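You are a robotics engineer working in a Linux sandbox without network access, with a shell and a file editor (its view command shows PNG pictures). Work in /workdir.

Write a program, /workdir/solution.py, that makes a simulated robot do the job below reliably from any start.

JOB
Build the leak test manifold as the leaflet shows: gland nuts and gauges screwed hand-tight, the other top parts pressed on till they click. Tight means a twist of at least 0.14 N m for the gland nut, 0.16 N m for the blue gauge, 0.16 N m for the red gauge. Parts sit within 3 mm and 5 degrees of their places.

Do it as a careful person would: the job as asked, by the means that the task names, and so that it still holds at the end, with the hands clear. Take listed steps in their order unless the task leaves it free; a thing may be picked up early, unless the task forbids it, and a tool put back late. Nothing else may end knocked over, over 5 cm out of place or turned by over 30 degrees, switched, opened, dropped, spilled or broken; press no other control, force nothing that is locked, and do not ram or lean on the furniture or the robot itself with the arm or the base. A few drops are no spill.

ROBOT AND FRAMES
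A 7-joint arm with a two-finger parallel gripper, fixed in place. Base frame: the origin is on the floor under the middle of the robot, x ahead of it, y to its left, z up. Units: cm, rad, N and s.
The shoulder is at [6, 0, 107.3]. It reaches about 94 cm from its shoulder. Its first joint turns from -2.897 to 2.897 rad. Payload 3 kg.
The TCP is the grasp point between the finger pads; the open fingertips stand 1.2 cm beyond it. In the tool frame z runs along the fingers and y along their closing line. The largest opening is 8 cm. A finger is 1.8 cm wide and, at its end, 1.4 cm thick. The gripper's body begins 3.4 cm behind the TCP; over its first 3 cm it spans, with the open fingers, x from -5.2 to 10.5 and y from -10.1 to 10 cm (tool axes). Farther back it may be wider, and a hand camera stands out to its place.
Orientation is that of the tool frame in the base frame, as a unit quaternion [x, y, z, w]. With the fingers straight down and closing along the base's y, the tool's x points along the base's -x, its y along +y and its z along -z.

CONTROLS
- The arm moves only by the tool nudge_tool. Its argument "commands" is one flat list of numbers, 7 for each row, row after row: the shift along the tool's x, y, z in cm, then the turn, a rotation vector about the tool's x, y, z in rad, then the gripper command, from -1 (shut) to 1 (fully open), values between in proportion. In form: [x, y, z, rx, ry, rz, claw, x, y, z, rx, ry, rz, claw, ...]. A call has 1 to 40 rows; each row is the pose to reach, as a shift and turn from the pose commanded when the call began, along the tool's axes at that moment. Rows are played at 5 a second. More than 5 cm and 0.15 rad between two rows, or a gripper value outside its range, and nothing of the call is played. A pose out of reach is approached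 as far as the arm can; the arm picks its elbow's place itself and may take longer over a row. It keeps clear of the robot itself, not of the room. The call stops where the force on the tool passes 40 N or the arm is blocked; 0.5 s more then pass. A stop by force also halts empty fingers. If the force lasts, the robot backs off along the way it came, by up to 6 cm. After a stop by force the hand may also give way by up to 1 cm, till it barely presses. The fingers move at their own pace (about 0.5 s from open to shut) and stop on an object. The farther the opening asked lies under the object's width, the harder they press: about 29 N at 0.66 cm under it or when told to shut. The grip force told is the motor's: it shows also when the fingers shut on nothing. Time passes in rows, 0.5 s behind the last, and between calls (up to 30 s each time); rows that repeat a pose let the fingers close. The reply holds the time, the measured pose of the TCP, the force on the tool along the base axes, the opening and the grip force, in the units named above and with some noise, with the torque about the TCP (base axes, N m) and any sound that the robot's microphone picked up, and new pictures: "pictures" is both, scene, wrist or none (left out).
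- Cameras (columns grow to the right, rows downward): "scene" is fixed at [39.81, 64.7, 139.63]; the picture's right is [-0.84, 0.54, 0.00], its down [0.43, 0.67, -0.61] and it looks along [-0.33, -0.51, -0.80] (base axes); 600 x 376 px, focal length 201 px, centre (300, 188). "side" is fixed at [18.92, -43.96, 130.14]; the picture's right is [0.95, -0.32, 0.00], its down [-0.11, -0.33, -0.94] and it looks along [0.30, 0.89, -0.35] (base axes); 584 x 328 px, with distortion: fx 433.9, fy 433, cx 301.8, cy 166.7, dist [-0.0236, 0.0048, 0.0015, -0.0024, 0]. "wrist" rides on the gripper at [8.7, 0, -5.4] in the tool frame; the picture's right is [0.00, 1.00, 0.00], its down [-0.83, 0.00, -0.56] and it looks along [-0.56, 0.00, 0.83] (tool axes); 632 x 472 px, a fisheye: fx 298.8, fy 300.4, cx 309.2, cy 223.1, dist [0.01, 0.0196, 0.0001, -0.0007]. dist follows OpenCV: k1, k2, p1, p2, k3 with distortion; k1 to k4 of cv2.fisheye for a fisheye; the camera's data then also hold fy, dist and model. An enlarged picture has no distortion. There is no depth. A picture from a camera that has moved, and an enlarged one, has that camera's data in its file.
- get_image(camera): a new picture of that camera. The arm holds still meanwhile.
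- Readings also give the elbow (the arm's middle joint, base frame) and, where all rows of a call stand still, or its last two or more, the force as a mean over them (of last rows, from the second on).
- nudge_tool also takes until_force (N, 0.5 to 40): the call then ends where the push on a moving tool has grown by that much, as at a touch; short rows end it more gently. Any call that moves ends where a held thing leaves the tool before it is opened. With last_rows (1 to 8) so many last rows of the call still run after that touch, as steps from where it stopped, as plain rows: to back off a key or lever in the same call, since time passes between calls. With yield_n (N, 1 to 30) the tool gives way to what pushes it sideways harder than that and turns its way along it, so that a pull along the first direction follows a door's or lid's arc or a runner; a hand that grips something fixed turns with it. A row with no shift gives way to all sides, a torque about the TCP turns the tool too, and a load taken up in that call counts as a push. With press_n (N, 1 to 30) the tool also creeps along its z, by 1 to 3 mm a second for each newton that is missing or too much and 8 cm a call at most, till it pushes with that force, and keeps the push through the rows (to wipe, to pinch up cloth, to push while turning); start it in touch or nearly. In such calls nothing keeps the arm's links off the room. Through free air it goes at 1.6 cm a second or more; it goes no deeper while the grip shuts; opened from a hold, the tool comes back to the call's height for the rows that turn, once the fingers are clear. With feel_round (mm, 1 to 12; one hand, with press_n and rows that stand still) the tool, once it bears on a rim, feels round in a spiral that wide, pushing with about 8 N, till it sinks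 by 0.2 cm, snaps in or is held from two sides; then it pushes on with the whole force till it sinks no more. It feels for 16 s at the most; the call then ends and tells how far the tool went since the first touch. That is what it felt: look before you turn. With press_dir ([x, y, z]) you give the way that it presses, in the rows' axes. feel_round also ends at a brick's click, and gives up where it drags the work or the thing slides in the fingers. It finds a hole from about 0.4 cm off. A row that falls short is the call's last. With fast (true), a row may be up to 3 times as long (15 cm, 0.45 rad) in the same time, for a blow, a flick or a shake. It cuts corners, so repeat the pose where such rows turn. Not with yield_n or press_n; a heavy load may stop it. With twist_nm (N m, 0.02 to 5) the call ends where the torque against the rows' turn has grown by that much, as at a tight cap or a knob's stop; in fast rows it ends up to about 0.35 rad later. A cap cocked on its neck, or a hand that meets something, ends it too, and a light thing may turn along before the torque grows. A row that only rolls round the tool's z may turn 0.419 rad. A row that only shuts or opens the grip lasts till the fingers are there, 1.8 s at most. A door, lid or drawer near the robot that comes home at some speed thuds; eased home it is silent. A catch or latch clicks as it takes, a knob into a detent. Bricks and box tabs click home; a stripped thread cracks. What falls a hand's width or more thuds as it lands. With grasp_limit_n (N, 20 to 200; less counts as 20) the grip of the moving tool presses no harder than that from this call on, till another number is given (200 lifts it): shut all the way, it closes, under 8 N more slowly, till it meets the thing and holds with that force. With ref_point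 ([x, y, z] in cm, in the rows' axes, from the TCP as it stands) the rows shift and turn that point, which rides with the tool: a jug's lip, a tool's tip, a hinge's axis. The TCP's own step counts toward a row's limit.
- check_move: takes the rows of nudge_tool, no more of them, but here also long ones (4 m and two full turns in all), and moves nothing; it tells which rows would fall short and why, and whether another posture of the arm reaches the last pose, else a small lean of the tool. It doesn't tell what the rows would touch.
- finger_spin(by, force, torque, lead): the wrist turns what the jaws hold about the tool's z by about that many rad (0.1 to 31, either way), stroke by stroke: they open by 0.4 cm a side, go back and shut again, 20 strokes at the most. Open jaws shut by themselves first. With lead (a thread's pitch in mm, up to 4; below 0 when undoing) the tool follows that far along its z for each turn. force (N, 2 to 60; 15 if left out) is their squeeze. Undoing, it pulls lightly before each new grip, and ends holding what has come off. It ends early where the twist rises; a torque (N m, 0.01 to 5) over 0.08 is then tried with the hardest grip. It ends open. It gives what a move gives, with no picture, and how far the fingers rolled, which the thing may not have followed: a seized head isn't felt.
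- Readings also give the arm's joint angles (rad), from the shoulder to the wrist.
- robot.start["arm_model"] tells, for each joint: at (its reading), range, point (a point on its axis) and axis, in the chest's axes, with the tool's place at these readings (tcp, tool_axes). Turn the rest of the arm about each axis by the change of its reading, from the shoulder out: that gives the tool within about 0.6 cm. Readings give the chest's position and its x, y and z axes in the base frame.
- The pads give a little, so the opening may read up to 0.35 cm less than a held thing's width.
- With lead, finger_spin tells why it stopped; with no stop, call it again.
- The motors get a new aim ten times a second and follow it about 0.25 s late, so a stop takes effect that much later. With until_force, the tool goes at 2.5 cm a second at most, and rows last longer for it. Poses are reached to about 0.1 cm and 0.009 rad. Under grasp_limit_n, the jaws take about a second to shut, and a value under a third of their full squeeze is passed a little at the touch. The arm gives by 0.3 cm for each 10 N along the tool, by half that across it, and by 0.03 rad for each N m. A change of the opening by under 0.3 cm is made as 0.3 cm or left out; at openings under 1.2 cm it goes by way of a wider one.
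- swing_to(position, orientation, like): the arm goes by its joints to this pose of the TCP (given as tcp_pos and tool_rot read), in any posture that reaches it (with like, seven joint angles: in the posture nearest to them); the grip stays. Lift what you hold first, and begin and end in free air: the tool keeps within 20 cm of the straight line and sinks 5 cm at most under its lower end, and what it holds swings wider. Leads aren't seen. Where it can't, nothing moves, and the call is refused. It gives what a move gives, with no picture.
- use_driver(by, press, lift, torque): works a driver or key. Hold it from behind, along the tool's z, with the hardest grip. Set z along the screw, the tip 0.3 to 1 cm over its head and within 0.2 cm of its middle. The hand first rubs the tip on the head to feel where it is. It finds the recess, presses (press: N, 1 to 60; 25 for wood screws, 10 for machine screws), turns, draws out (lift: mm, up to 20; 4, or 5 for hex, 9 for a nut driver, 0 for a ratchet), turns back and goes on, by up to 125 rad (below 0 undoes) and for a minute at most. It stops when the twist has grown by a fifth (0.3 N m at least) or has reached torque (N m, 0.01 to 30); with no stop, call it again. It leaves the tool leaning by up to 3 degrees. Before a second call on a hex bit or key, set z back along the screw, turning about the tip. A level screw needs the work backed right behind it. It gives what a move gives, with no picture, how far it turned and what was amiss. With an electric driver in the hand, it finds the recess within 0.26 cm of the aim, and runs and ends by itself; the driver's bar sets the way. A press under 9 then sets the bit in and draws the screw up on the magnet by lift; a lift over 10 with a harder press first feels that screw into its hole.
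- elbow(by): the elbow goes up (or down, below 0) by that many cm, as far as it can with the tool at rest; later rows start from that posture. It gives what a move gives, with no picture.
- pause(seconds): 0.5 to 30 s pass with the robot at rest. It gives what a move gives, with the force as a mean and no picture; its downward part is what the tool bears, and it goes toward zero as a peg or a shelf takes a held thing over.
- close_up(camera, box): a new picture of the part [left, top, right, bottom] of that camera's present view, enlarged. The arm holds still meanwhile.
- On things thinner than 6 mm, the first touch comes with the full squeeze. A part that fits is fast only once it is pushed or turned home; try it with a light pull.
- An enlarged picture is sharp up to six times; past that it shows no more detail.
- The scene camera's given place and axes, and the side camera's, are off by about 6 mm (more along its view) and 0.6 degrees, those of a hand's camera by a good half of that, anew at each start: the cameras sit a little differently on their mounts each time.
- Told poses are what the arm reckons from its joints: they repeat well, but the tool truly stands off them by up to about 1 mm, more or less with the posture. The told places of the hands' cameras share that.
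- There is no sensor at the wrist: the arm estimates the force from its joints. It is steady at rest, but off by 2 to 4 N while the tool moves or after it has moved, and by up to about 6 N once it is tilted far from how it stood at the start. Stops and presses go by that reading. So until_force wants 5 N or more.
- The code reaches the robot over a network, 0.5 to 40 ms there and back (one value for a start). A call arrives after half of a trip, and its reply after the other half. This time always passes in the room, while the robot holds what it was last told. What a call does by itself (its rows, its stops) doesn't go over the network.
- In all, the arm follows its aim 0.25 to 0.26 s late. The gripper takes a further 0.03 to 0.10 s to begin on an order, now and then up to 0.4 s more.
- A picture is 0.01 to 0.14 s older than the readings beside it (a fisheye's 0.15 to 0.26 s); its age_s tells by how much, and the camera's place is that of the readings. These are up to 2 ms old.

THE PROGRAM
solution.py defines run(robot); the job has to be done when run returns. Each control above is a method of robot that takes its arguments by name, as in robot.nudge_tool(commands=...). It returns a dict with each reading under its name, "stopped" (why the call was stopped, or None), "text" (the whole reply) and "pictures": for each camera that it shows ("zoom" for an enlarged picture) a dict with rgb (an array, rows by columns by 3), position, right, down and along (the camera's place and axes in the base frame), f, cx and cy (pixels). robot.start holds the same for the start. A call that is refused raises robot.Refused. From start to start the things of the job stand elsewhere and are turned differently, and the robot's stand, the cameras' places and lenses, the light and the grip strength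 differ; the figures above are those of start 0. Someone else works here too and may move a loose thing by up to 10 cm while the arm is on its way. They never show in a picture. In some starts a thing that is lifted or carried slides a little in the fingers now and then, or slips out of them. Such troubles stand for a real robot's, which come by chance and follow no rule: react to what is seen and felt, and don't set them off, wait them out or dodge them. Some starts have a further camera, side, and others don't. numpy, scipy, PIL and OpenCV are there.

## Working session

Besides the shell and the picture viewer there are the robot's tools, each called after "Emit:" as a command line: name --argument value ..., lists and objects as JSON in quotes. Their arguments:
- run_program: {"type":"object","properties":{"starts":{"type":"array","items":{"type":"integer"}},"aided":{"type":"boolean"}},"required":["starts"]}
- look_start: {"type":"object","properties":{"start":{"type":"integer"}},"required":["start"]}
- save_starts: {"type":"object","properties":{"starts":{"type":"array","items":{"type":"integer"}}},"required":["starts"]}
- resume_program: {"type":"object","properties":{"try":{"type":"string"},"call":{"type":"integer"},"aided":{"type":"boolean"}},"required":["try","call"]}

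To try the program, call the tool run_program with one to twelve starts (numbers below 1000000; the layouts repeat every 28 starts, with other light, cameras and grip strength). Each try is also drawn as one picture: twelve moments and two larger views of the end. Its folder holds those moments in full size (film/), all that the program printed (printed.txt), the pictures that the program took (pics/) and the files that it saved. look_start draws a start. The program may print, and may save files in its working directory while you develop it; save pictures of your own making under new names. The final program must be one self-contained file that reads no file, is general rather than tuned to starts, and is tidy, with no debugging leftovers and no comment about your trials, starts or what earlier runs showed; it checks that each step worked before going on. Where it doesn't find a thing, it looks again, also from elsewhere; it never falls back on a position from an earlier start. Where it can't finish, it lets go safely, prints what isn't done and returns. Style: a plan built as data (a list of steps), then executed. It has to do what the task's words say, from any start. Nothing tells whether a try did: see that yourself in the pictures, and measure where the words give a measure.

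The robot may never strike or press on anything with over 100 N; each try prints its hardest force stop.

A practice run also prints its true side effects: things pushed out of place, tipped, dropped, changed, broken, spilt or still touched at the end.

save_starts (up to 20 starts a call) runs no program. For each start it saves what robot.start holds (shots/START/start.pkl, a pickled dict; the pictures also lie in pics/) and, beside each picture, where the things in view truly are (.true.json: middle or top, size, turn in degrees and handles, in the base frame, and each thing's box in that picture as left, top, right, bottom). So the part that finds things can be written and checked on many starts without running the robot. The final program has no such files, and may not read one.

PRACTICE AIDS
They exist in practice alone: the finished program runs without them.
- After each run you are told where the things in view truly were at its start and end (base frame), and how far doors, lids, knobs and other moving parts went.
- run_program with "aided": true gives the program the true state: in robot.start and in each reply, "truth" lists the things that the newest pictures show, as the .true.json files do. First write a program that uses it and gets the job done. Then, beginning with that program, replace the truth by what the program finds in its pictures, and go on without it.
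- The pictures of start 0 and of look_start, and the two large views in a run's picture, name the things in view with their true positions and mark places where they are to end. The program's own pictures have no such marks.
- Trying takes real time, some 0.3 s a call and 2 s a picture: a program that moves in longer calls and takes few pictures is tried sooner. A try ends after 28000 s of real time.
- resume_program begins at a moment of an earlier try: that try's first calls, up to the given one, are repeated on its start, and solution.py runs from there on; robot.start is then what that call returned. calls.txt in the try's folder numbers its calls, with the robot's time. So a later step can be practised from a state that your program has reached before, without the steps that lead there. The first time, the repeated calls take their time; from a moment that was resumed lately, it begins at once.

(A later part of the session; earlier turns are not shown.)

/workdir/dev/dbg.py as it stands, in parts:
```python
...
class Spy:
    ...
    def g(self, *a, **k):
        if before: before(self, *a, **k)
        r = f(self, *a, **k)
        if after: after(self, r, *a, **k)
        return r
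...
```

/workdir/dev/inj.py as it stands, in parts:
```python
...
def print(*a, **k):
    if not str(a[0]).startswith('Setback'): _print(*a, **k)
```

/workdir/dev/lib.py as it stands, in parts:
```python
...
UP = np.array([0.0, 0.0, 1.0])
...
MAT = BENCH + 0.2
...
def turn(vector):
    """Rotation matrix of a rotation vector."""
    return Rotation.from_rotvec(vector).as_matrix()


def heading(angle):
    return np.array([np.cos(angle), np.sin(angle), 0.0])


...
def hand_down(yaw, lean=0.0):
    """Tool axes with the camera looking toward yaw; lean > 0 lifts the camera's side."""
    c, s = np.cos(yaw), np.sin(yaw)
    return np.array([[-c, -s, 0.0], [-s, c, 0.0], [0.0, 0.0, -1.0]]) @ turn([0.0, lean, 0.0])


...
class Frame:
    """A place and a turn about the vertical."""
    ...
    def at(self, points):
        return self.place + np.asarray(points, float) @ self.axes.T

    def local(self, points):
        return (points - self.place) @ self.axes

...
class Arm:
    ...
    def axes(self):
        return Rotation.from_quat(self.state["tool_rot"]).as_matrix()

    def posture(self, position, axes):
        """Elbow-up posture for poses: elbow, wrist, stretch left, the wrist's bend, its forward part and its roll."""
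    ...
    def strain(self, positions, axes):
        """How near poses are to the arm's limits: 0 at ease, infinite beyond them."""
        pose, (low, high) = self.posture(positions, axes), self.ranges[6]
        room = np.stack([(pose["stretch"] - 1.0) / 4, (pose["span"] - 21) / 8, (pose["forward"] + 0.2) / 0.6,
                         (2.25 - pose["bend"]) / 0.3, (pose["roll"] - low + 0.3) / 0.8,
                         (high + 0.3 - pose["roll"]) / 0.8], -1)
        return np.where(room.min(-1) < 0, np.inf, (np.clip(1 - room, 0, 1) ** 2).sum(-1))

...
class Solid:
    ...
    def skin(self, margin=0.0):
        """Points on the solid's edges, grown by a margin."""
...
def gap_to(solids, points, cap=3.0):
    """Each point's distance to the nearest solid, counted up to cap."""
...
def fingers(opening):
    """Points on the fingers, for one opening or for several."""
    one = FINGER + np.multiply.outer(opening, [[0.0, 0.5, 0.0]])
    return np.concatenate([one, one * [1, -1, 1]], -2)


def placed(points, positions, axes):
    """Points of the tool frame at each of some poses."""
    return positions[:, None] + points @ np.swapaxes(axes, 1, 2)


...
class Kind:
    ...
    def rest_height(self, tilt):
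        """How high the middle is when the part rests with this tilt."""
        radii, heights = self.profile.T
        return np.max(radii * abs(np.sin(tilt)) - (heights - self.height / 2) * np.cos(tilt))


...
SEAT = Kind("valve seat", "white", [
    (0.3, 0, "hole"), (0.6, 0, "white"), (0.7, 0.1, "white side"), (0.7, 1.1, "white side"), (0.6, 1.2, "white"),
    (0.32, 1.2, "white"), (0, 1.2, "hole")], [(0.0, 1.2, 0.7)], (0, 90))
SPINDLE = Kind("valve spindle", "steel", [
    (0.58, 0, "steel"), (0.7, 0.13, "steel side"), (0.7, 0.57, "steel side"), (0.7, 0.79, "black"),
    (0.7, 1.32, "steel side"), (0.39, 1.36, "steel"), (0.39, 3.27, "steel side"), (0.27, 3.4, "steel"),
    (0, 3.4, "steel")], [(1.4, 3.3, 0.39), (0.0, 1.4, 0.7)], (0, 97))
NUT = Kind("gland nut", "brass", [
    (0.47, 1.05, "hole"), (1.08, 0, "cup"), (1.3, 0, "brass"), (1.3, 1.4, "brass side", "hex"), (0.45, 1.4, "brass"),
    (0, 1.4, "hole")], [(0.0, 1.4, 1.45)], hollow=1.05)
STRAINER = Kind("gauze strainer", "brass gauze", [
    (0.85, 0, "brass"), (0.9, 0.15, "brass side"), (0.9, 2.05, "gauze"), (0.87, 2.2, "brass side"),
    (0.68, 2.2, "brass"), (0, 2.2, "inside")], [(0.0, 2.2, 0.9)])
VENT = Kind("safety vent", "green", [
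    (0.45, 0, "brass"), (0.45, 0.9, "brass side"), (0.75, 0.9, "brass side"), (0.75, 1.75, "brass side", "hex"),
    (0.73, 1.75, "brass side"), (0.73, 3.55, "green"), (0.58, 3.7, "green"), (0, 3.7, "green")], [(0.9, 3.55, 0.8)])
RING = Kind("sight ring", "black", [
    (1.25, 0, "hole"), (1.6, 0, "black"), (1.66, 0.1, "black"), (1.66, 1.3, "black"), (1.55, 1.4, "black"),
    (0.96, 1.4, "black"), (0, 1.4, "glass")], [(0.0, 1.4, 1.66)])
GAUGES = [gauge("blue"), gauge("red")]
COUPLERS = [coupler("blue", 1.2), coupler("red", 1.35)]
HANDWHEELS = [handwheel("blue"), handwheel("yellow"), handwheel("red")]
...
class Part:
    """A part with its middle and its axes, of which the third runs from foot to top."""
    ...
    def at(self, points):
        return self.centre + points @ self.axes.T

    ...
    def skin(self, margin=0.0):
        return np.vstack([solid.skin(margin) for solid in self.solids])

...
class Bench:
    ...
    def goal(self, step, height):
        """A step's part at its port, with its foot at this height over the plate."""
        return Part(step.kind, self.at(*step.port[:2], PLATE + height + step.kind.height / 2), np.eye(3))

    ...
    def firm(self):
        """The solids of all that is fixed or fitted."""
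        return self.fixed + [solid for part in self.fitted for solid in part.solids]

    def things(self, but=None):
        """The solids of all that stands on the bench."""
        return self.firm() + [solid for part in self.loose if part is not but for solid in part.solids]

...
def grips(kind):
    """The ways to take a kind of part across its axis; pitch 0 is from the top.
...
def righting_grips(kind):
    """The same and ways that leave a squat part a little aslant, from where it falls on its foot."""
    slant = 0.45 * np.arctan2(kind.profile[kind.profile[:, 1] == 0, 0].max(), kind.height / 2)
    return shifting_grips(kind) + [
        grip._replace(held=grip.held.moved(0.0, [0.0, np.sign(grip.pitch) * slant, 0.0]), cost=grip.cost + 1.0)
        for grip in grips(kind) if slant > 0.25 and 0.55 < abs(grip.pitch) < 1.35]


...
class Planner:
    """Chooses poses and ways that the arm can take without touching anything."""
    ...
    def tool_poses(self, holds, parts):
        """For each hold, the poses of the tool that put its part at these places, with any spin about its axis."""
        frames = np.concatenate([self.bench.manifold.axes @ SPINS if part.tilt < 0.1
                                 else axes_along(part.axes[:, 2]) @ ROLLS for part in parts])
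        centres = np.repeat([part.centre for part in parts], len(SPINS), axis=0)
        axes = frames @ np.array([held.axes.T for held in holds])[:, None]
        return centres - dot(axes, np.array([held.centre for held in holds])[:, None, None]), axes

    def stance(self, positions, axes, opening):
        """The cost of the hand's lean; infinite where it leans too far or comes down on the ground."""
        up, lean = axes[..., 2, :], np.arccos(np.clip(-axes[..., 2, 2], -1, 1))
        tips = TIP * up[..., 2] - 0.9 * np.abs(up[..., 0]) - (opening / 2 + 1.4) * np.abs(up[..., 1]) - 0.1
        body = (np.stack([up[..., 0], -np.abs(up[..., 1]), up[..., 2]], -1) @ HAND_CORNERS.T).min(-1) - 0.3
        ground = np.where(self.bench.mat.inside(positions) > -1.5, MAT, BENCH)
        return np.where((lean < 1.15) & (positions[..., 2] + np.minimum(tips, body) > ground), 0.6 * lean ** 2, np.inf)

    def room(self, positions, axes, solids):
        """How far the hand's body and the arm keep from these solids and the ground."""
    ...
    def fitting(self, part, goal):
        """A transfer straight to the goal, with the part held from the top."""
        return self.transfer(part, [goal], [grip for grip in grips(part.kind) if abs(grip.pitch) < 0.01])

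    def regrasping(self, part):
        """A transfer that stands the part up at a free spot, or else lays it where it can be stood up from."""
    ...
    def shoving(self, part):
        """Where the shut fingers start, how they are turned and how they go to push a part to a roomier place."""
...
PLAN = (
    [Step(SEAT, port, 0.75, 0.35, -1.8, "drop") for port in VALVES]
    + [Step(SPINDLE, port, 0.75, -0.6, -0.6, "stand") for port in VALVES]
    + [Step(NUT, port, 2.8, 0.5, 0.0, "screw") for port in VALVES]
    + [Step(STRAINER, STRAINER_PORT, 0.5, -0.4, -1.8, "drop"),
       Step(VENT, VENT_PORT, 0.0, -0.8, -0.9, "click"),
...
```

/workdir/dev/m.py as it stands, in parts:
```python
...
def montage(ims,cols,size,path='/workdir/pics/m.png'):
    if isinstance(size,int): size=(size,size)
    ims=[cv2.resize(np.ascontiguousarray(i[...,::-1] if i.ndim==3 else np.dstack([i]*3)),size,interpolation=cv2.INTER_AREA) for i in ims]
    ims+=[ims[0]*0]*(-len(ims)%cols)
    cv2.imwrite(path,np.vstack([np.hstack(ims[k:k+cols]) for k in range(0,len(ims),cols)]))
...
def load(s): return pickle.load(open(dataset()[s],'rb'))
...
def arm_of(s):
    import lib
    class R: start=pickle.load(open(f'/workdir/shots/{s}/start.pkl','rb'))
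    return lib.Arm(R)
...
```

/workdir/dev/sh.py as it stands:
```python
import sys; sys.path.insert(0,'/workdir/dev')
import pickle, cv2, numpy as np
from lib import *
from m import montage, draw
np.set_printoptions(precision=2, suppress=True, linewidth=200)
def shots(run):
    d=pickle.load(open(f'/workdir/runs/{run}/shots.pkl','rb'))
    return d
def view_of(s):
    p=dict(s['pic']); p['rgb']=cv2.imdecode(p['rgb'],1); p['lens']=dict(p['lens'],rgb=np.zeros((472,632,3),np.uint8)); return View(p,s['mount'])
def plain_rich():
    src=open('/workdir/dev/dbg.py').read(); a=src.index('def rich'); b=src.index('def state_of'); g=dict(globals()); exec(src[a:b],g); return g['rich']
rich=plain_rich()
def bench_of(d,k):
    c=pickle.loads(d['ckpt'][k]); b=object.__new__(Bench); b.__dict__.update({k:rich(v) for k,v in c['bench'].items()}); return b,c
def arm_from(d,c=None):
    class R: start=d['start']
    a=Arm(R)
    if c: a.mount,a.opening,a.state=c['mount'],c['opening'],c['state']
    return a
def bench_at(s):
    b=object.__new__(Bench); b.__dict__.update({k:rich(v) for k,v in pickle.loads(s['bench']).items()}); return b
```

```bash
cd /workdir && awk '/== 0 /,/== 1 /' runs/028_start19/log.txt | grep -v "^     #" | cut -c1-170 | awk '/DROP valve seat at \[-9/,0' | head -50; echo ...; awk '/== 3 /,/== 5 /' runs/028_start19/log.txt | grep -v "^     #" | cut -c1-170 | awk '/DROP valve spindle at \[-11/,0' | head -40
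```

```text
  DROP valve seat at [-9.  -2.8] height 6.7 tilt 0 
  !! the valve seat has slipped out
  recover
  scan [-9.  -2.9] 13.0 0.15 [] [('valve seat', '[ 1.6 -3. ] z89.30 tilt 91 q0.31', 'err [ 3.59 -6.19  4.4 ] tilt 90')]
  inspect valve seat None at [ 1.6 -3. ] z89.30 tilt 91 q0.11  None
  !! the valve seat isn't where it was
  recover
  scan [-9.  -2.9] 13.0 0.15 [('valve seat', 1)] []
  scan [-9.  -2.9] 7.0 0.15 [('valve seat', 1)] []
  scan [0. 0.] 6.5 0.15 [('valve seat', 1)] []
  scan [-9. -0.] 6.5 0.15 [] [('valve seat', '[-6.6  4.4] z89.46 tilt 57 q0.30', 'err [11.02  1.99  4.56] tilt 90')]
  inspect valve seat None at [-6.6  4.4] z89.46 tilt 57 q0.11  None
  !! the valve seat isn't where it was
  recover
  scan [-9.  -2.9] 13.0 0.15 [] [('valve seat', '[-5.   1.9] z89.30 tilt 89 q0.39', 'err [8.52 0.48 4.4 ] tilt 90')]
  inspect valve seat None at [-5.   1.9] z89.30 tilt 89 q0.13  None
  !! the valve seat isn't where it was
  recover
  scan [-9.  -2.9] 13.0 0.15 [] [('valve seat', '[-7.3  4.5] z89.30 tilt 85 q0.36', 'err [11.13  2.77  4.4 ] tilt 90')]
  inspect valve seat None at [-7.3  4.5] z89.30 tilt 85 q0.13  None
  !! the valve seat isn't where it was
  !!!! there were too many setbacks
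FAILED valve seat there were too many setbacks
== 1 valve seat call 179 clock 368.8 real 552
...
  DROP valve spindle at [-11.7  -4.8] height 7.2 tilt 0 
  !! the valve spindle has slipped out
  recover
  scan [-14.3  -6.7] 13.0 0.15 [] [('valve spindle', '[-9.6  2.3] z89.26 tilt 96 q0.59', 'err [0.12 0.04 0.06] tilt 98')]
  inspect valve spindle [-9.1  2.4] z89.25 tilt 92 q0.56 moved 0.5  err [ 0.23 -0.43  0.05] tilt 98
  LANDED valve spindle at [-9.1  2.4] z 89.2 tilt 92 went 7.6
  pick pitch -105 lean 12 cost 13.7 w 0.78 held [1.34 0.   0.62] 
  set_down
  inspect valve spindle [-23.8 -18.6] z85.90 tilt 0 q0.50 moved 0.0  err [0.06 0.05 0.  ] tilt 0
  pick pitch 0 lean 0 cost 0.3 w 0.78 held [0.   0.   1.45] 
  insert
  !! the valve spindle meets nothing in its port
  recover
  put_aside
  set_down
  inspect valve spindle [  2.9 -12.5] z85.90 tilt 0 q0.47 moved 0.0  err [-0.02 -0.04  0.  ] tilt 0
  pick pitch 0 lean 0 cost 0.3 w 0.78 held [0.   0.   1.45] 
  insert
  !! the valve spindle meets nothing in its port
  recover
  put_aside
  set_down
  inspect valve spindle [-13.  -14.5] z85.90 tilt 0 q0.49 moved 0.0  err [ 0.08 -0.04  0.  ] tilt 0
  pick pitch 0 lean 0 cost 0.3 w 0.78 held [0.   0.   1.45] 
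  insert
  !! the valve spindle meets nothing in its port
  recover
  put_aside
  set_down
  inspect valve spindle [-25.  -16.4] z85.90 tilt 0 q0.56 moved 0.1  err [ 0.12 -0.04  0.  ] tilt 0
  pick pitch 0 lean 0 cost 0.3 w 0.78 held [0.   0.   1.45] 
  insert
  !! the valve spindle meets nothing in its port
  !!!! there were too many setbacks
FAILED valve spindle there were too many setbacks
  put_aside
  set_down
  DROP valve spindle at [  3.  -12.5] height 4.3 tilt 0 
  !! the valve spindle has slipped out
end real 1461
```

```bash
cd /workdir && grep -v "^     #" runs/028_start23/log.txt | cut -c1-260 | head -60
```

```text
match 0.66 [ 1.8 -0.4  0. ]
match 0.16 [ 1.7 -3.9  1.2]
bearings [-0.15 -0.01  0.09  0.   -0.   -0.01] [74.52 31.86 88.6 ] 4.712 19 [] lacking [] shoulder [ 31.91 -68.5   18.7 ]
== 0 valve seat call 20 clock 27.2 real 78
  inspect valve seat [-27.5  -1.5] z84.80 tilt 0 q0.64 moved 0.0  err [-0.09 -0.14  0.  ] tilt 0
  pick pitch 37 lean 37 cost 3.4 w 1.40 held [-0.52  0.    0.92] 
  set_down
  inspect valve seat [17.6 -9.9] z84.80 tilt 0 q0.70 moved 0.0  err [ 0.09 -0.1   0.  ] tilt 0
  pick pitch 0 lean 0 cost 2.2 w 1.40 held [0.  0.  1.1] 
  insert
  filling 0.198
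== 1 valve seat call 64 clock 110.5 real 153
  inspect valve seat [0.1 8.6] z84.80 tilt 0 q0.65 moved 0.1  err [ 0.02 -0.04  0.  ] tilt 0
  inspect red coupler [12.1  8.2] z85.54 tilt 89 q0.70 moved 0.0  err [ 0.12 -0.17  0.04] tilt 90
  pick pitch 90 lean 0 cost 10.8 w 4.60 held [0.   0.   0.25] rough
  set_down
  inspect valve seat [0.1 8.6] z84.80 tilt 0 q0.61 moved 0.0  err [ 0.03 -0.04  0.  ] tilt 0
  inspect gland nut [ 2.7 -8.2] z84.89 tilt 0 q0.78 moved 0.1  err [ 0.06 -0.06 -0.01] tilt 0
  pick pitch 7 lean 7 cost 2.1 w 2.90 held [-0.07  0.    0.8 ] 
  set_down
  inspect valve seat [0.2 8.6] z84.80 tilt 0 q0.64 moved 0.1  err [ 0.01 -0.16 -0.  ] tilt 0
  inspect blue gauge [16.4 -0.2] z86.40 tilt 0 q0.70 moved 0.1  err [ 0.01 -0.11 -0.  ] tilt 0
  pick pitch 0 lean 0 cost 4.3 w 5.20 held [0.   0.   1.42] 
  set_down
  DROP blue gauge at [13.9 -6. ] height 6.5 tilt 0 
  !! the blue gauge has slipped out
  recover
  scan [12.7 -8.9] 13.0 0.15 [] []
  inspect valve seat [ -8.8 -14.4] z84.80 tilt 0 q0.70 moved 0.1  err [-0.01 -0.08  0.  ] tilt 0
  pick pitch 0 lean 0 cost 1.9 w 1.40 held [0.  0.  1.1] 
  insert
  filling 0.180
== 2 valve seat call 156 clock 272.0 real 328
  inspect valve seat [0.1 8.5] z84.80 tilt 0 q0.62 moved 0.1  err [-0.07 -0.01  0.  ] tilt 0
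  inspect red gauge [18.9 10.2] z86.18 tilt 0 q0.75 moved 0.1  err [ 0.   -0.06 -0.02] tilt 0
  pick pitch -7 lean 7 cost 2.5 w 5.20 held [0.09 0.   0.91] 
  set_down
  inspect valve seat [0.1 8.6] z84.81 tilt 0 q0.64 moved 0.1  err [-0.03 -0.04  0.01] tilt 0
  inspect gland nut [  1.1 -10.6] z84.89 tilt 0 q0.77 moved 0.1  err [ 0.03 -0.12 -0.01] tilt 0
  pick pitch -7 lean 7 cost 2.5 w 2.90 held [0.07 0.   0.8 ] 
  set_down
  inspect valve seat [0.2 8.6] z84.90 tilt 90 q0.40 moved 0.1 was tilt 0 err [-0.01 -0.14  0.1 ] tilt 0
  inspect gland nut [  0.9 -10.6] z84.89 tilt 1 q0.66 moved 0.1  err [-0.07  0.03 -0.01] tilt 0
  pick pitch -7 lean 7 cost 2.6 w 2.90 held [0.07 0.   0.8 ] 
  set_down
  inspect valve seat [0.1 8.6] z84.80 tilt 0 q0.65 moved 0.1 was tilt 90 err [-0.02 -0.04  0.  ] tilt 0
  inspect gland nut [  1.  -10.5] z84.89 tilt 1 q0.77 moved 0.0  err [-0.04 -0.04 -0.01] tilt 0
  pick pitch 7 lean 7 cost 2.8 w 2.90 held [-0.07  0.    0.8 ] 
  set_down
  inspect valve seat [0.1 8.6] z84.80 tilt 0 q0.66 moved 0.0  err [-0.01 -0.07  0.  ] tilt 0
  inspect gland nut [  1.  -10.4] z84.87 tilt 0 q0.72 moved 0.1  err [-0.02  0.02 -0.03] tilt 0
  pick pitch -7 lean 7 cost 2.6 w 2.90 held [0.07 0.   0.8 ] 
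  set_down
  inspect valve seat [0.2 8.6] z84.80 tilt 0 q0.63 moved 0.1  err [ 0.04 -0.1   0.  ] tilt 0
  inspect gland nut [  1.  -10.6] z84.88 tilt 1 q0.76 moved 0.1  err [ 0.02 -0.01 -0.02] tilt 0
  pick pitch 7 lean 7 cost 2.3 w 2.90 held [-0.07  0.    0.8 ] 
  set_down
  inspect valve seat [0.2 8.6] z84.81 tilt 0 q0.66 moved 0.0  err [ 0.04 -0.1   0.01] tilt 0
  inspect gland nut [  1.  -10.6] z84.88 tilt 0 q0.76 moved 0.1  err [-0.04 -0.01 -0.02] tilt 0
  pick pitch 7 lean 7 cost 2.2 w 2.90 held [-0.07  0.    0.8 ] 
```

```bash
cd /workdir && cat dev/m.py | head -30; ls shots/23 shots/23/pics; cat > dev/t50.py <<'E'
from sh import *
import time
d=shots('028_start23'); b,c=bench_of(d,1); arm=arm_from(d,c); pl=Planner(arm,b)
for p in b.loose: print(p.kind.name, b.manifold.local(p.centre)[:2].round(1), end='; ')
print(); print('leaflet', b.manifold.local(b.leaflet.centre), b.leaflet.half, b.leaflet.axes.T@b.manifold.axes, 'shoulder', b.manifold.local(arm.shoulder))
ims=[view_of(s).rgb for s in d['shots'][:12]]
montage([ims[i] for i in (0,1,6,7,8,9)],3,400)
E
rm -f pics/m.png; python dev/t50.py
```

```text
import cv2,numpy as np
def montage(ims,cols,size,path='/workdir/pics/m.png'):
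    if isinstance(size,int): size=(size,size)
    ims=[cv2.resize(np.ascontiguousarray(i[...,::-1] if i.ndim==3 else np.dstack([i]*3)),size,interpolation=cv2.INTER_AREA) for i in ims]
    ims+=[ims[0]*0]*(-len(ims)%cols)
    cv2.imwrite(path,np.vstack([np.hstack(ims[k:k+cols]) for k in range(0,len(ims),cols)]))
import pickle,glob,re
def dataset():
    out={}
    for f in sorted(glob.glob('/workdir/runs/01[5-7]_start*/data.pkl')): out[int(re.search(r'start(\d+)',f).group(1))]=f
    return dict(sorted(out.items()))
def load(s): return pickle.load(open(dataset()[s],'rb'))
def draw(view,points,im=None,col=(0,255,0),r=1.):
    im=np.ascontiguousarray(view.rgb.copy()) if im is None else im
    for u in view.project(np.reshape(points,(-1,3))):
        if np.abs(u).max()<3000: cv2.circle(im,tuple((u*16).round().astype(int).tolist()),int(16*r),col,-1,cv2.LINE_AA,4)
    return im
def arm_of(s):
    import lib
    class R: start=pickle.load(open(f'/workdir/shots/{s}/start.pkl','rb'))
    return lib.Arm(R)
def tool_of(a,pic):
    R=np.array([pic[k] for k in ('right','down','along')]).T@a.camera_axes.T
    return np.array(pic['position'])-R@a.camera_at,R
shots/23:
pics
start.pkl

shots/23/pics:
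000_scene.json
000_scene.png
000_scene.true.json
000_side.json
000_side.png
000_side.true.json
000_wrist.json
000_wrist.png
000_wrist.true.json
blue handwheel [-26.3 -17.6]; yellow handwheel [ 11.2 -11.6]; red handwheel [ 16.6 -20.1]; gland nut [ 24.9 -18.4]; blue gauge [16.4 -0.2]; red gauge [19.  10.3]; gland nut [ 2.8 -8.2]; gauze strainer [-15.2 -12.3]; sight ring [ -2.3 -18.5]; red coupler [12.1  8.2]; gland nut [-26.9 -11.8]; valve seat [0.2 8.7]; safety vent [29.5  4.7]; valve spindle [-5.1 -9.9]; blue coupler [-16.8  -5. ]; valve seat [ -8.9 -14.5]; valve spindle [  3.6 -15.2]; valve spindle [-20.  -21.3]; 
leaflet [ 1.75 26.06  7.56] [22.   14.85  2.  ] [[ 1.   -0.09  0.  ]
 [ 0.04  0.47  0.88]
 [-0.08 -0.88  0.47]] shoulder [ 31.91 -68.5   18.7 ]
```

View /workdir/pics/m.png

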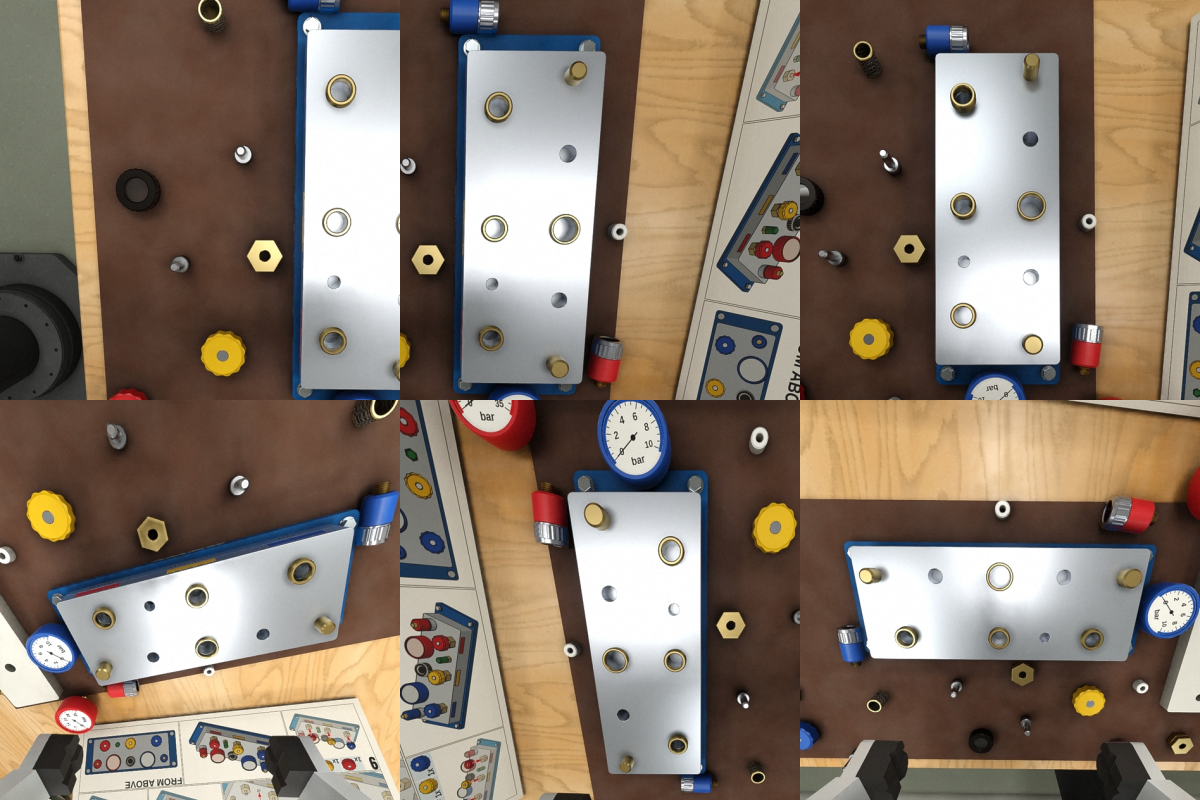

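```bash
cd /workdir && cat > dev/t51.py <<'E'
from sh import *
d=shots('028_start23'); b,c=bench_of(d,1); arm=arm_from(d,c); pl=Planner(arm,b)
part=[p for p in b.loose if p.kind is SEAT and b.manifold.local(p.centre)[1]>5][0]
print('dist',np.hypot(*(part.centre-arm.shoulder)[:2]), 'upper+fore',arm.upper+arm.fore, arm.hand_length, arm.wrist_offset)
solids=b.things(part)
print(sorted({(round(np.degrees(g.pitch)),round(-g.held.centre[2],2)) for g in grips(SEAT) if abs(g.pitch)<.3}))
# free poses: any lean direction, any spin; tips 0.1 over mat
rows=[]
for lean in np.arange(0,.7,.05):
  best=[]
  for side in np.arange(24)*np.pi/12:
    axes=np.array([turn(lean*heading(side))@hand_down(y) for y in np.arange(48)*np.pi/24])
    for tipz in (.1,.4,.7):
      tips=placed(fingers(2.6),np.zeros((len(axes),3)),axes)
      pos=np.tile(part.centre,(len(axes),1)); 
      z=MAT+tipz-tips[...,2].min(1); pos=pos+axes[:,:,2]*((z-pos[:,2])/axes[:,2,2])[:,None]
      st=arm.posture(pos,axes)['stretch']; room=pl.room(pos,axes,solids); fg=gap_to(solids,placed(fingers(2.6),pos,axes)).min(1)
      for k in range(len(axes)): best.append((tipz,st[k],room[k],fg[k],side,k,abs(axes[k,2,1])))
  best=np.array(best)
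  for tipz in (.1,.4,.7):
    s=best[(best[:,0]==tipz)&(best[:,1]>1.0)]
    s2=best[(best[:,0]==tipz)&(best[:,1]>0.0)]
    print('lean %.2f tip %.1f'%(lean,tipz),'max stretch %.1f'%best[best[:,0]==tipz,1].max(), s[s[:,2].argmax()][1:] if len(s) else None, s2[s2[:,2].argmax()][1:3] if len(s2) else None)
E
python dev/t51.py
```

```text
dist 83.4270221057522 upper+fore 71.92766275082671 20.708199000000004 8.809297383985227
[(-15, np.float64(-1.17)), (-15, np.float64(-1.07)), (-15, np.float64(-0.97)), (-15, np.float64(-0.88)), (-15, np.float64(-0.78)), (-15, np.float64(-0.68)), (-15, np.float64(-0.59)), (-15, np.float64(-0.49)), (-15, np.float64(-0.39)), (-15, np.float64(-0.3)), (-15, np.float64(-0.2)), (-15, np.float64(-0.11)), (-15, np.float64(-0.01)), (-15, np.float64(0.09)), (-15, np.float64(0.18)), (-15, np.float64(0.28)), (-15, np.float64(0.38)), (-15, np.float64(0.47)), (-15, np.float64(0.57)), (-15, np.float64(0.67)), (-7, np.float64(-1.19)), (-7, np.float64(-1.09)), (-7, np.float64(-0.99)), (-7, np.float64(-0.89)), (-7, np.float64(-0.8)), (-7, np.float64(-0.7)), (-7, np.float64(-0.6)), (-7, np.float64(-0.5)), (-7, np.float64(-0.4)), (-7, np.float64(-0.3)), (-7, np.float64(-0.2)), (-7, np.float64(-0.1)), (-7, np.float64(-0.0)), (-7, np.float64(0.1)), (-7, np.float64(0.2)), (-7, np.float64(0.3)), (-7, np.float64(0.39)), (-7, np.float64(0.49)), (-7, np.float64(0.59)), (-7, np.float64(0.69)), (0, np.float64(-1.1)), (0, np.float64(-1.0)), (0, np.float64(-0.9)), (0, np.float64(-0.8)), (0, np.float64(-0.7)), (0, np.float64(-0.6)), (0, np.float64(-0.5)), (0, np.float64(-0.4)), (0, np.float64(-0.3)), (0, np.float64(-0.2)), (0, np.float64(-0.1)), (0, np.float64(0.0)), (0, np.float64(0.1)), (0, np.float64(0.2)), (0, np.float64(0.3)), (0, np.float64(0.4)), (0, np.float64(0.5)),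 (0, np.float64(0.6)), (7, np.float64(-1.19)), (7, np.float64(-1.09)), (7, np.float64(-0.99)), (7, np.float64(-0.89)), (7, np.float64(-0.8)), (7, np.float64(-0.7)), (7, np.float64(-0.6)), (7, np.float64(-0.5)), (7, np.float64(-0.4)), (7, np.float64(-0.3)), (7, np.float64(-0.2)), (7, np.float64(-0.1)), (7, np.float64(-0.0)), (7, np.float64(0.1)), (7, np.float64(0.2)), (7, np.float64(0.3)), (7, np.float64(0.39)), (7, np.float64(0.49)), (7, np.float64(0.59)), (7, np.float64(0.69)), (15, np.float64(-1.17)), (15, np.float64(-1.07)), (15, np.float64(-0.97)), (15, np.float64(-0.88)), (15, np.float64(-0.78)), (15, np.float64(-0.68)), (15, np.float64(-0.59)), (15, np.float64(-0.49)), (15, np.float64(-0.39)), (15, np.float64(-0.3)), (15, np.float64(-0.2)), (15, np.float64(-0.11)), (15, np.float64(-0.01)), (15, np.float64(0.09)), (15, np.float64(0.18)), (15, np.float64(0.28)), (15, np.float64(0.38)), (15, np.float64(0.47)), (15, np.float64(0.57)), (15, np.float64(0.67))]
lean 0.00 tip 0.1 max stretch -2.7 None None
lean 0.00 tip 0.4 max stretch -2.7 None None
lean 0.00 tip 0.7 max stretch -2.7 None None
lean 0.05 tip 0.1 max stretch -1.6 None None
lean 0.05 tip 0.4 max stretch -1.6 None None
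lean 0.05 tip 0.7 max stretch -1.6 None None
lean 0.10 tip 0.1 max stretch -0.6 None None
lean 0.10 tip 0.4 max stretch -0.6 None None
lean 0.10 tip 0.7 max stretch -0.5 None None
lean 0.15 tip 0.1 max stretch 0.4 None [0.19 0.81]
lean 0.15 tip 0.4 max stretch 0.5 None [0.23 0.9 ]
lean 0.15 tip 0.7 max stretch 0.5 None [0.28 1.07]
lean 0.20 tip 0.1 max stretch 1.4 [ 1.1   0.68  1.33  5.5  25.    0.12] [0.56 0.77]
lean 0.20 tip 0.4 max stretch 1.5 [ 1.17  0.88  1.32  5.5  25.    0.12] [0.62 1.02]
lean 0.20 tip 0.7 max stretch 1.6 [ 1.23  1.08  1.38  5.5  25.    0.12] [0.67 1.27]
lean 0.25 tip 0.1 max stretch 2.4 [ 1.99  0.53  1.18  5.5  25.    0.15] [0.36 0.71]
lean 0.25 tip 0.4 max stretch 2.5 [ 1.38  0.83  0.61  5.76 27.    0.15] [0.41 1.01]
lean 0.25 tip 0.7 max stretch 2.6 [ 1.45  1.13  0.78  5.76 27.    0.15] [0.46 1.31]
lean 0.30 tip 0.1 max stretch 3.3 [ 2.88  0.33  1.52  5.5  24.    0.21] [0.91 0.49]
lean 0.30 tip 0.4 max stretch 3.4 [ 2.12  0.57  0.65  5.76 27.    0.18] [0.97 0.79]
lean 0.30 tip 0.7 max stretch 3.6 [ 1.03  1.09  0.97  6.02 27.    0.23] [1.03 1.09]
lean 0.35 tip 0.1 max stretch 4.3 [ 1.38  0.28  0.06  6.02 30.    0.17] [1.38 0.28]
lean 0.35 tip 0.4 max stretch 4.4 [ 1.45  0.58  0.04  6.02 30.    0.17] [1.45 0.58]
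lean 0.35 tip 0.7 max stretch 4.5 [ 1.53  0.88  0.01  6.02 30.    0.17] [1.53 0.88]
lean 0.40 tip 0.1 max stretch 5.1 [ 1.86  0.09  0.01  6.02 30.    0.19] [0.06 0.59]
lean 0.40 tip 0.4 max stretch 5.3 [ 1.94  0.39 -0.02  6.02 30.    0.19] [0.12 0.85]
lean 0.40 tip 0.7 max stretch 5.4 [ 2.02  0.65 -0.05  6.02 30.    0.19] [0.16 1.15]
lean 0.45 tip 0.1 max stretch 6.0 [ 2.37 -0.14  0.46  6.02 28.    0.31] [0.33 0.46]
lean 0.45 tip 0.4 max stretch 6.2 [ 2.41  0.15 -0.08  6.02 30.    0.22] [0.36 0.7 ]
lean 0.45 tip 0.7 max stretch 6.3 [ 2.5   0.44  0.02  6.02 30.    0.22] [0.42 0.96]
lean 0.50 tip 0.1 max stretch 6.8 [ 2.8  -0.23  0.12  6.02 29.    0.29] [0.56 0.42]
lean 0.50 tip 0.4 max stretch 7.0 [ 2.86 -0.1  -0.14  6.02 30.    0.24] [0.58 0.51]
lean 0.50 tip 0.7 max stretch 7.2 [ 2.96  0.2   0.09  6.02 30.    0.24] [0.65 0.76]
lean 0.55 tip 0.1 max stretch 7.6 [ 3.22 -0.39  0.06  6.02 29.    0.32] [0.76 0.23]
lean 0.55 tip 0.4 max stretch 7.8 [ 3.37 -0.3   0.59  6.02 28.    0.37] [0.82 0.43]
lean 0.55 tip 0.7 max stretch 8.0 [ 3.4  -0.07  0.15  6.02 30.    0.26] [0.85 0.6 ]
lean 0.60 tip 0.1 max stretch 8.3 [ 3.56 -0.6  -0.22  6.02 30.    0.28] [0.93 0.17]
lean 0.60 tip 0.4 max stretch 8.5 [ 1.01  0.33  0.97  0.   29.    0.45] [1.01 0.33]
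lean 0.60 tip 0.7 max stretch 8.8 [ 1.07  0.44  1.04  0.   29.    0.45] [1.07 0.44]
lean 0.65 tip 0.1 max stretch 8.9 [ 1.08 -0.03  0.54  0.   30.    0.43] [ 1.08 -0.03]
lean 0.65 tip 0.4 max stretch 9.2 [ 1.15  0.2   0.76  0.   30.    0.43] [1.15 0.2 ]
lean 0.65 tip 0.7 max stretch 9.5 [ 1.23  0.42  1.09  0.   29.    0.48] [1.23 0.42]
```

```bash
cd /workdir && cat > dev/t51.py <<'E'
from sh import *
d=shots('028_start23'); b,c=bench_of(d,1); arm=arm_from(d,c); pl=Planner(arm,b)
part=[p for p in b.loose if p.kind is SEAT and b.manifold.local(p.centre)[1]>5][0]
solids=b.things(part)
opts=righting_grips(SEAT); openings=np.array([[g.opening] for g in opts])
pos,axes=pl.tool_poses([g.met for g in opts],[part]); cost=pl.stance(pos,axes,openings)
P,A=pos.reshape(-1,3),axes.reshape(-1,3,3); ok=np.flatnonzero(np.isfinite(cost.ravel())); print(len(ok))
st=arm.strain(P[ok],A[ok]); ps=arm.posture(P[ok],A[ok]); k2=ok[ps['stretch']>1]; print(len(k2), np.isfinite(st).sum())
room=pl.room(P[k2],A[k2],solids); st=arm.strain(P[k2],A[k2]); ps=arm.posture(P[k2],A[k2])
for i in np.argsort(-room)[:12]:
    g=opts[k2[i]//24]; print('pitch %d spin %d room %.2f strain %.2f'%(np.degrees(g.pitch),k2[i]%24,room[i],st[i]),{k:round(float(v[i]),2) for k,v in ps.items() if v.ndim==1}, P[k2[i]][2].round(2))
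print(arm.ranges[6])
print(pl.regrasping(part), pl.shoving(part))
E
python dev/t51.py
```

```text
2088
528 504
pitch 14 spin 20 room 0.11 strain 0.50 {'stretch': 2.3, 'span': 69.63, 'bend': 0.82, 'forward': 0.74, 'roll': -3.31} 85.99
pitch 14 spin 17 room 0.09 strain 0.86 {'stretch': 1.29, 'span': 70.64, 'bend': 0.95, 'forward': 0.85, 'roll': -2.36} 85.99
pitch 14 spin 19 room 0.09 strain 0.46 {'stretch': 2.3, 'span': 69.63, 'bend': 0.82, 'forward': 0.74, 'roll': -2.98} 85.99
pitch 14 spin 18 room 0.09 strain 0.58 {'stretch': 1.96, 'span': 69.97, 'bend': 0.86, 'forward': 0.78, 'roll': -2.66} 85.99
pitch 14 spin 20 room 0.01 strain 0.50 {'stretch': 2.29, 'span': 69.64, 'bend': 0.82, 'forward': 0.74, 'roll': -3.31} 85.89
pitch 14 spin 17 room -0.01 strain 0.86 {'stretch': 1.28, 'span': 70.64, 'bend': 0.95, 'forward': 0.84, 'roll': -2.36} 85.89
pitch 14 spin 19 room -0.01 strain 0.46 {'stretch': 2.29, 'span': 69.63, 'bend': 0.82, 'forward': 0.74, 'roll': -2.98} 85.89
pitch 14 spin 18 room -0.01 strain 0.58 {'stretch': 1.95, 'span': 69.98, 'bend': 0.86, 'forward': 0.78, 'roll': -2.66} 85.89
pitch 14 spin 20 room -0.09 strain 0.50 {'stretch': 2.29, 'span': 69.64, 'bend': 0.82, 'forward': 0.74, 'roll': -3.31} 85.79
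pitch 14 spin 19 room -0.11 strain 0.46 {'stretch': 2.29, 'span': 69.64, 'bend': 0.82, 'forward': 0.74, 'roll': -2.98} 85.79
pitch 14 spin 18 room -0.11 strain 0.58 {'stretch': 1.95, 'span': 69.98, 'bend': 0.86, 'forward': 0.78, 'roll': -2.66} 85.79
pitch 14 spin 17 room -0.11 strain 0.87 {'stretch': 1.28, 'span': 70.65, 'bend': 0.95, 'forward': 0.84, 'roll': -2.36} 85.79
[-3.65  2.08]
None None
```

```bash
cd /workdir && cat > dev/t52.py <<'E'
from sh import *
import json,glob
cal=pickle.load(open('/workdir/dev/calib.pkl','rb'))
from m import arm_of
rows=[]
for s in range(28):
    if s not in cal: print(s,'none'); continue
    m,p,y=cal[s]; f=Frame(p,y); a=arm_of(s); sh=f.local(a.shoulder)
    th={}
    for fn in glob.glob(f'/workdir/shots/{s}/pics/*.true.json'):
        for t in json.load(open(fn)) if isinstance(json.load(open(fn)),list) else json.load(open(fn)).get('things',[]): th[(t['name'],tuple(np.round(t['centre'],0)))]=t
    back=[(t['name'].split()[-1][:4],*f.local(np.array(t['centre']))[:2].round(0).astype(int).tolist()) for t in th.values() if f.local(np.array(t['centre']))[1]>5 and abs(f.local(np.array(t['centre']))[0])<16]
    print(s, sh[:2].round(0), back)
E
python dev/t52.py
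```

```text
0 [ 37. -53.] [('coup', -5, 8)]
1 [ -8. -55.] []
2 [ 42. -38.] [('seat', 4, 9)]
3 none
4 [ 32. -64.] []
5 [ 37. -53.] [('stra', -9, 9)]
6 [ 37. -59.] [('coup', -1, 8)]
7 [-27. -60.] [('coup', -1, 8)]
8 [ 42. -54.] [('spin', 14, 7)]
9 [ 36. -55.] [('nut', -4, 7), ('vent', 1, 9)]
10 none
11 [-59. -14.] []
12 [ 32. -60.] []
13 none
14 [ 31. -55.] [('stra', -2, 8)]
15 none
16 none
17 [ -9. -65.] [('seat', 9, 7), ('spin', -5, 7)]
18 [ 32. -53.] [('seat', 5, 10), ('ring', -16, 8), ('coup', -6, 8)]
19 none
20 [ 42. -48.] [('spin', 1, 9)]
21 none
22 [-52. -44.] [('spin', 14, 7), ('nut', 1, 7)]
23 none
24 none
25 none
26 [-39. -55.] [('seat', 0, 8)]
27 none
```

```bash
cd /workdir && cat > dev/t53.py <<'E'
from sh import *
import time, sys
from multiprocessing import Pool
d=shots('028_start23'); b,c=bench_of(d,1); arm=arm_from(d,c); del d
STANDS=[(32,-68.5),(-9,-65),(-52,-44),(-59,-14),(42,-38),(-39,-55),(37,-53),(32,-64)]
KS=[SEAT,SEAT,SPINDLE,SPINDLE,NUT,STRAINER,VENT,RING,GAUGES[0],COUPLERS[0],COUPLERS[1],HANDWHEELS[0]]
def case(seed):
    r=np.random.default_rng(seed); kind=KS[r.integers(len(KS))]; stand=STANDS[r.integers(len(STANDS))]
    tilt=np.pi/2 if kind in (VENT,*COUPLERS) else 0.0
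    if len(sys.argv)>3 and r.random()<.6: tilt=r.choice(kind.tilts)
    while True:
        u,v=r.uniform(-29,29),r.uniform(-21,10)
        if v<4 and r.random()<.85: continue
        p=Part(kind,b.at(u,v,MAT+kind.rest_height(tilt)),turn(r.uniform(0,7)*UP)@turn([0,tilt,0]),.6)
        if gap_to(b.firm(),p.skin()).min()>(0.05 if len(sys.argv)>3 else 0.4): break
    arm.shoulder=b.at(*stand,107.3); b.loose=[p]; b.fitted=[]
    return p,stand,(u,v)
def solve_case(seed):
    p,stand,uv=case(seed); pl=Planner(arm,b); t=time.time(); step=next(s for s in PLAN if s.kind is p.kind)
    how='fit' if pl.fitting(p,b.goal(step,step.entry)) else 'regrasp' if pl.regrasping(p) else 'shove' if pl.shoving(p) else 'NONE'
    return seed,how,p.kind.name,round(np.degrees(p.tilt)),stand,np.round(uv,1).tolist(),round(float(np.hypot(*(p.centre-arm.shoulder)[:2]))),round(time.time()-t,1)
if __name__=='__main__':
    from collections import Counter
    with Pool(2) as P: R=P.map(solve_case,range(int(sys.argv[1]),int(sys.argv[2])),4)
    print(Counter(r[1] for r in R),'max time',max(r[-1] for r in R))
    for r in sorted(R,key=lambda r:r[1:3]):
        if r[1] in('NONE','shove'): print(*r)
E
export OMP_NUM_THREADS=1 OPENBLAS_NUM_THREADS=1; time python dev/t53.py 0 400
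```

```text
Counter({'fit': 231, 'regrasp': 136, 'NONE': 29, 'shove': 4}) max time 2.1
3 NONE blue coupler 90 (32, -68.5) [-28.9, 9.2] 99 1.8
220 NONE blue coupler 90 (32, -64) [-18.5, 6.8] 87 2.1
239 NONE blue coupler 90 (32, -68.5) [-25.3, 8.1] 96 2.0
323 NONE blue coupler 90 (-52, -44) [19.4, 9.2] 89 2.0
285 NONE blue gauge 0 (32, -68.5) [-15.0, 8.8] 90 0.6
183 NONE blue handwheel 0 (32, -64) [-17.2, 8.2] 87 0.8
188 NONE gauze strainer 0 (32, -68.5) [-23.3, 9.1] 95 0.5
256 NONE gauze strainer 0 (-39, -55) [28.4, 9.8] 94 0.4
184 NONE gland nut 0 (32, -68.5) [-24.7, 9.1] 96 0.5
223 NONE gland nut 0 (32, -64) [-28.1, 7.5] 93 0.4
280 NONE gland nut 0 (32, -64) [-14.1, 8.5] 86 0.6
336 NONE gland nut 0 (32, -64) [-9.9, 8.8] 84 0.7
208 NONE red coupler 90 (32, -64) [-14.6, 8.3] 86 1.8
215 NONE red coupler 90 (32, -64) [-26.3, 9.8] 94 1.8
263 NONE red coupler 90 (-52, -44) [17.9, 5.6] 86 2.0
31 NONE safety vent 90 (32, -64) [-18.8, 9.3] 89 1.6
150 NONE safety vent 90 (32, -68.5) [4.6, 9.2] 82 1.7
162 NONE safety vent 90 (32, -68.5) [-8.4, 8.3] 87 1.4
164 NONE safety vent 90 (32, -68.5) [-18.9, 8.9] 93 1.5
279 NONE safety vent 90 (32, -68.5) [-22.5, 4.9] 91 1.6
364 NONE safety vent 90 (32, -68.5) [-28.8, 8.8] 98 1.4
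34 NONE valve seat 0 (32, -68.5) [1.2, 8.9] 83 0.9
79 NONE valve seat 0 (32, -64) [-24.8, 7.6] 91 0.7
233 NONE valve seat 0 (32, -68.5) [-21.4, 4.8] 91 0.8
316 NONE valve seat 0 (32, -64) [-25.9, 8.8] 93 0.6
331 NONE valve seat 0 (-52, -44) [22.0, 9.7] 91 0.6
112 NONE valve spindle 0 (32, -68.5) [-26.1, 4.5] 93 0.6
389 NONE valve spindle 0 (32, -68.5) [-24.8, 9.5] 96 0.6
391 NONE valve spindle 0 (32, -68.5) [-28.2, 9.8] 99 0.5
0 shove red coupler 90 (-39, -55) [18.2, 7.3] 85 2.0
41 shove sight ring 0 (32, -64) [-18.9, 7.7] 88 0.4
49 shove valve seat 0 (-52, -44) [12.7, 7.9] 83 0.7
207 shove valve seat 0 (-52, -44) [18.1, 1.5] 84 0.4
real	1m10.224s
user	2m12.868s
sys	0m3.580s
```

```bash
cd /workdir && awk '/== 13 /,/== 14 /' runs/028_start20/log.txt | grep -v "^     #" | grep -vE "set_down|recover" | cut -c1-150 | awk '/DROP red gauge/,0' | head -48; grep -c pick runs/028_start20/log.txt
```

```text
  DROP red gauge at [13.9  1.5] height 7.4 tilt 33 
  !! the red gauge has slipped out
  scan [13.6  1.7] 13.0 0.15 [] []
  inspect red gauge [20.3  2.1] z86.38 tilt 179 q0.42 moved 0.5  err [ 0.09 -0.94 -1.02] tilt 150
  shove
  inspect red gauge None at [22.5  4.2] z86.40 tilt 179 q0.15  None
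  scan [22.5  4.2] [] []
  inspect red gauge [19.2  5.2] z86.38 tilt 179 q0.39 moved 0.9 was tilt 89 err [ 0.45  0.28 -1.02] tilt 148
  LANDED red gauge at [19.2  5.2] z 86.4 tilt 179 went 6.5
  pick pitch 150 lean 30 cost 8.3 w 5.20 held [-0.38  0.   -0.01] 
  DROP red gauge at [19.3  5.2] height 7.3 tilt 179 
  !! the red gauge has slipped out
  scan [19.5  5.2] 13.0 0.15 [] []
  inspect red gauge [19.2  5.2] z86.38 tilt 178 q0.45 moved 0.6 was tilt 89 err [ 0.01  0.12 -0.92] tilt 152
  LANDED red gauge at [19.2  5.2] z 86.4 tilt 178 went 0.1
  pick pitch 150 lean 29 cost 8.3 w 5.20 held [-0.38  0.   -0.01] 
  inspect red gauge [  6.3 -14.7] z86.13 tilt 46 q0.60 moved 1.3 was tilt 90 err [-0.08  0.01  0.13] tilt 46
  pick pitch -29 lean 16 cost 1.7 w 5.20 held [0.16 0.   0.93] 
  inspect red gauge [  5.7 -13.3] z86.39 tilt 0 q0.79 moved 0.4  err [ 0.09 -0.08 -0.01] tilt 0
  pick pitch 0 lean 0 cost 0.1 w 5.20 held [0.   0.   1.92] 
  insert
  screw
  !! the red gauge isn't in place
  scan [7.1 5.3] 13.0 0.15 [] []
  inspect red gauge [ 7.1 13.6] z86.18 tilt 179 q0.61 moved 0.3  
  shove
  inspect red gauge [ 4.8 13.1] z86.19 tilt 179 q0.61 moved 0.6  err [-0.03  0.14 -0.01] tilt 180
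  shove
  inspect red gauge [ 2.3 12.6] z86.18 tilt 178 q0.64 moved 0.5  err [-0.02  0.12 -0.02] tilt 180
  shove
  inspect red gauge [-0.2 12.3] z86.18 tilt 178 q0.56 moved 0.7  err [ 0.19 -0.02 -0.02] tilt 180
  shove
  inspect red gauge [-1.3 12. ] z86.18 tilt 179 q0.62 moved 1.8  err [-0.05 -0.06 -0.02] tilt 180
  shove
  inspect red gauge [-2.7 12. ] z86.19 tilt 179 q0.65 moved 1.6  err [-0.1   0.06 -0.01] tilt 180
  shove
  inspect red gauge [-4.2 12.1] z86.18 tilt 178 q0.78 moved 1.7  err [-0.01  0.1  -0.02] tilt 180
  shove
  inspect red gauge [-6.8 12. ] z86.18 tilt 178 q0.66 moved 0.4  
  inspect red coupler [-20.7  -5.4] z85.55 tilt 90 q0.64 moved 0.1  
  pick pitch 97 lean 7 cost 4.3 w 2.70 held [-0.22  0.    0.42] 
  !! no way to take the red gauge
  inspect red gauge [-6.9 12. ] z86.18 tilt 178 q0.71 moved 0.1  
  inspect red handwheel [ 16.8 -14.6] z85.23 tilt 1 q0.82 moved 0.1  
  pick pitch 0 lean 0 cost 0.9 w 3.60 held [0.   0.   0.82] 
  DROP red handwheel at [ 16.8 -14.6] height 6.5 tilt 0 
  !! the red handwheel has slipped out
  scan [ 16.8 -14.6] 13.0 0.15 [] []
75
```

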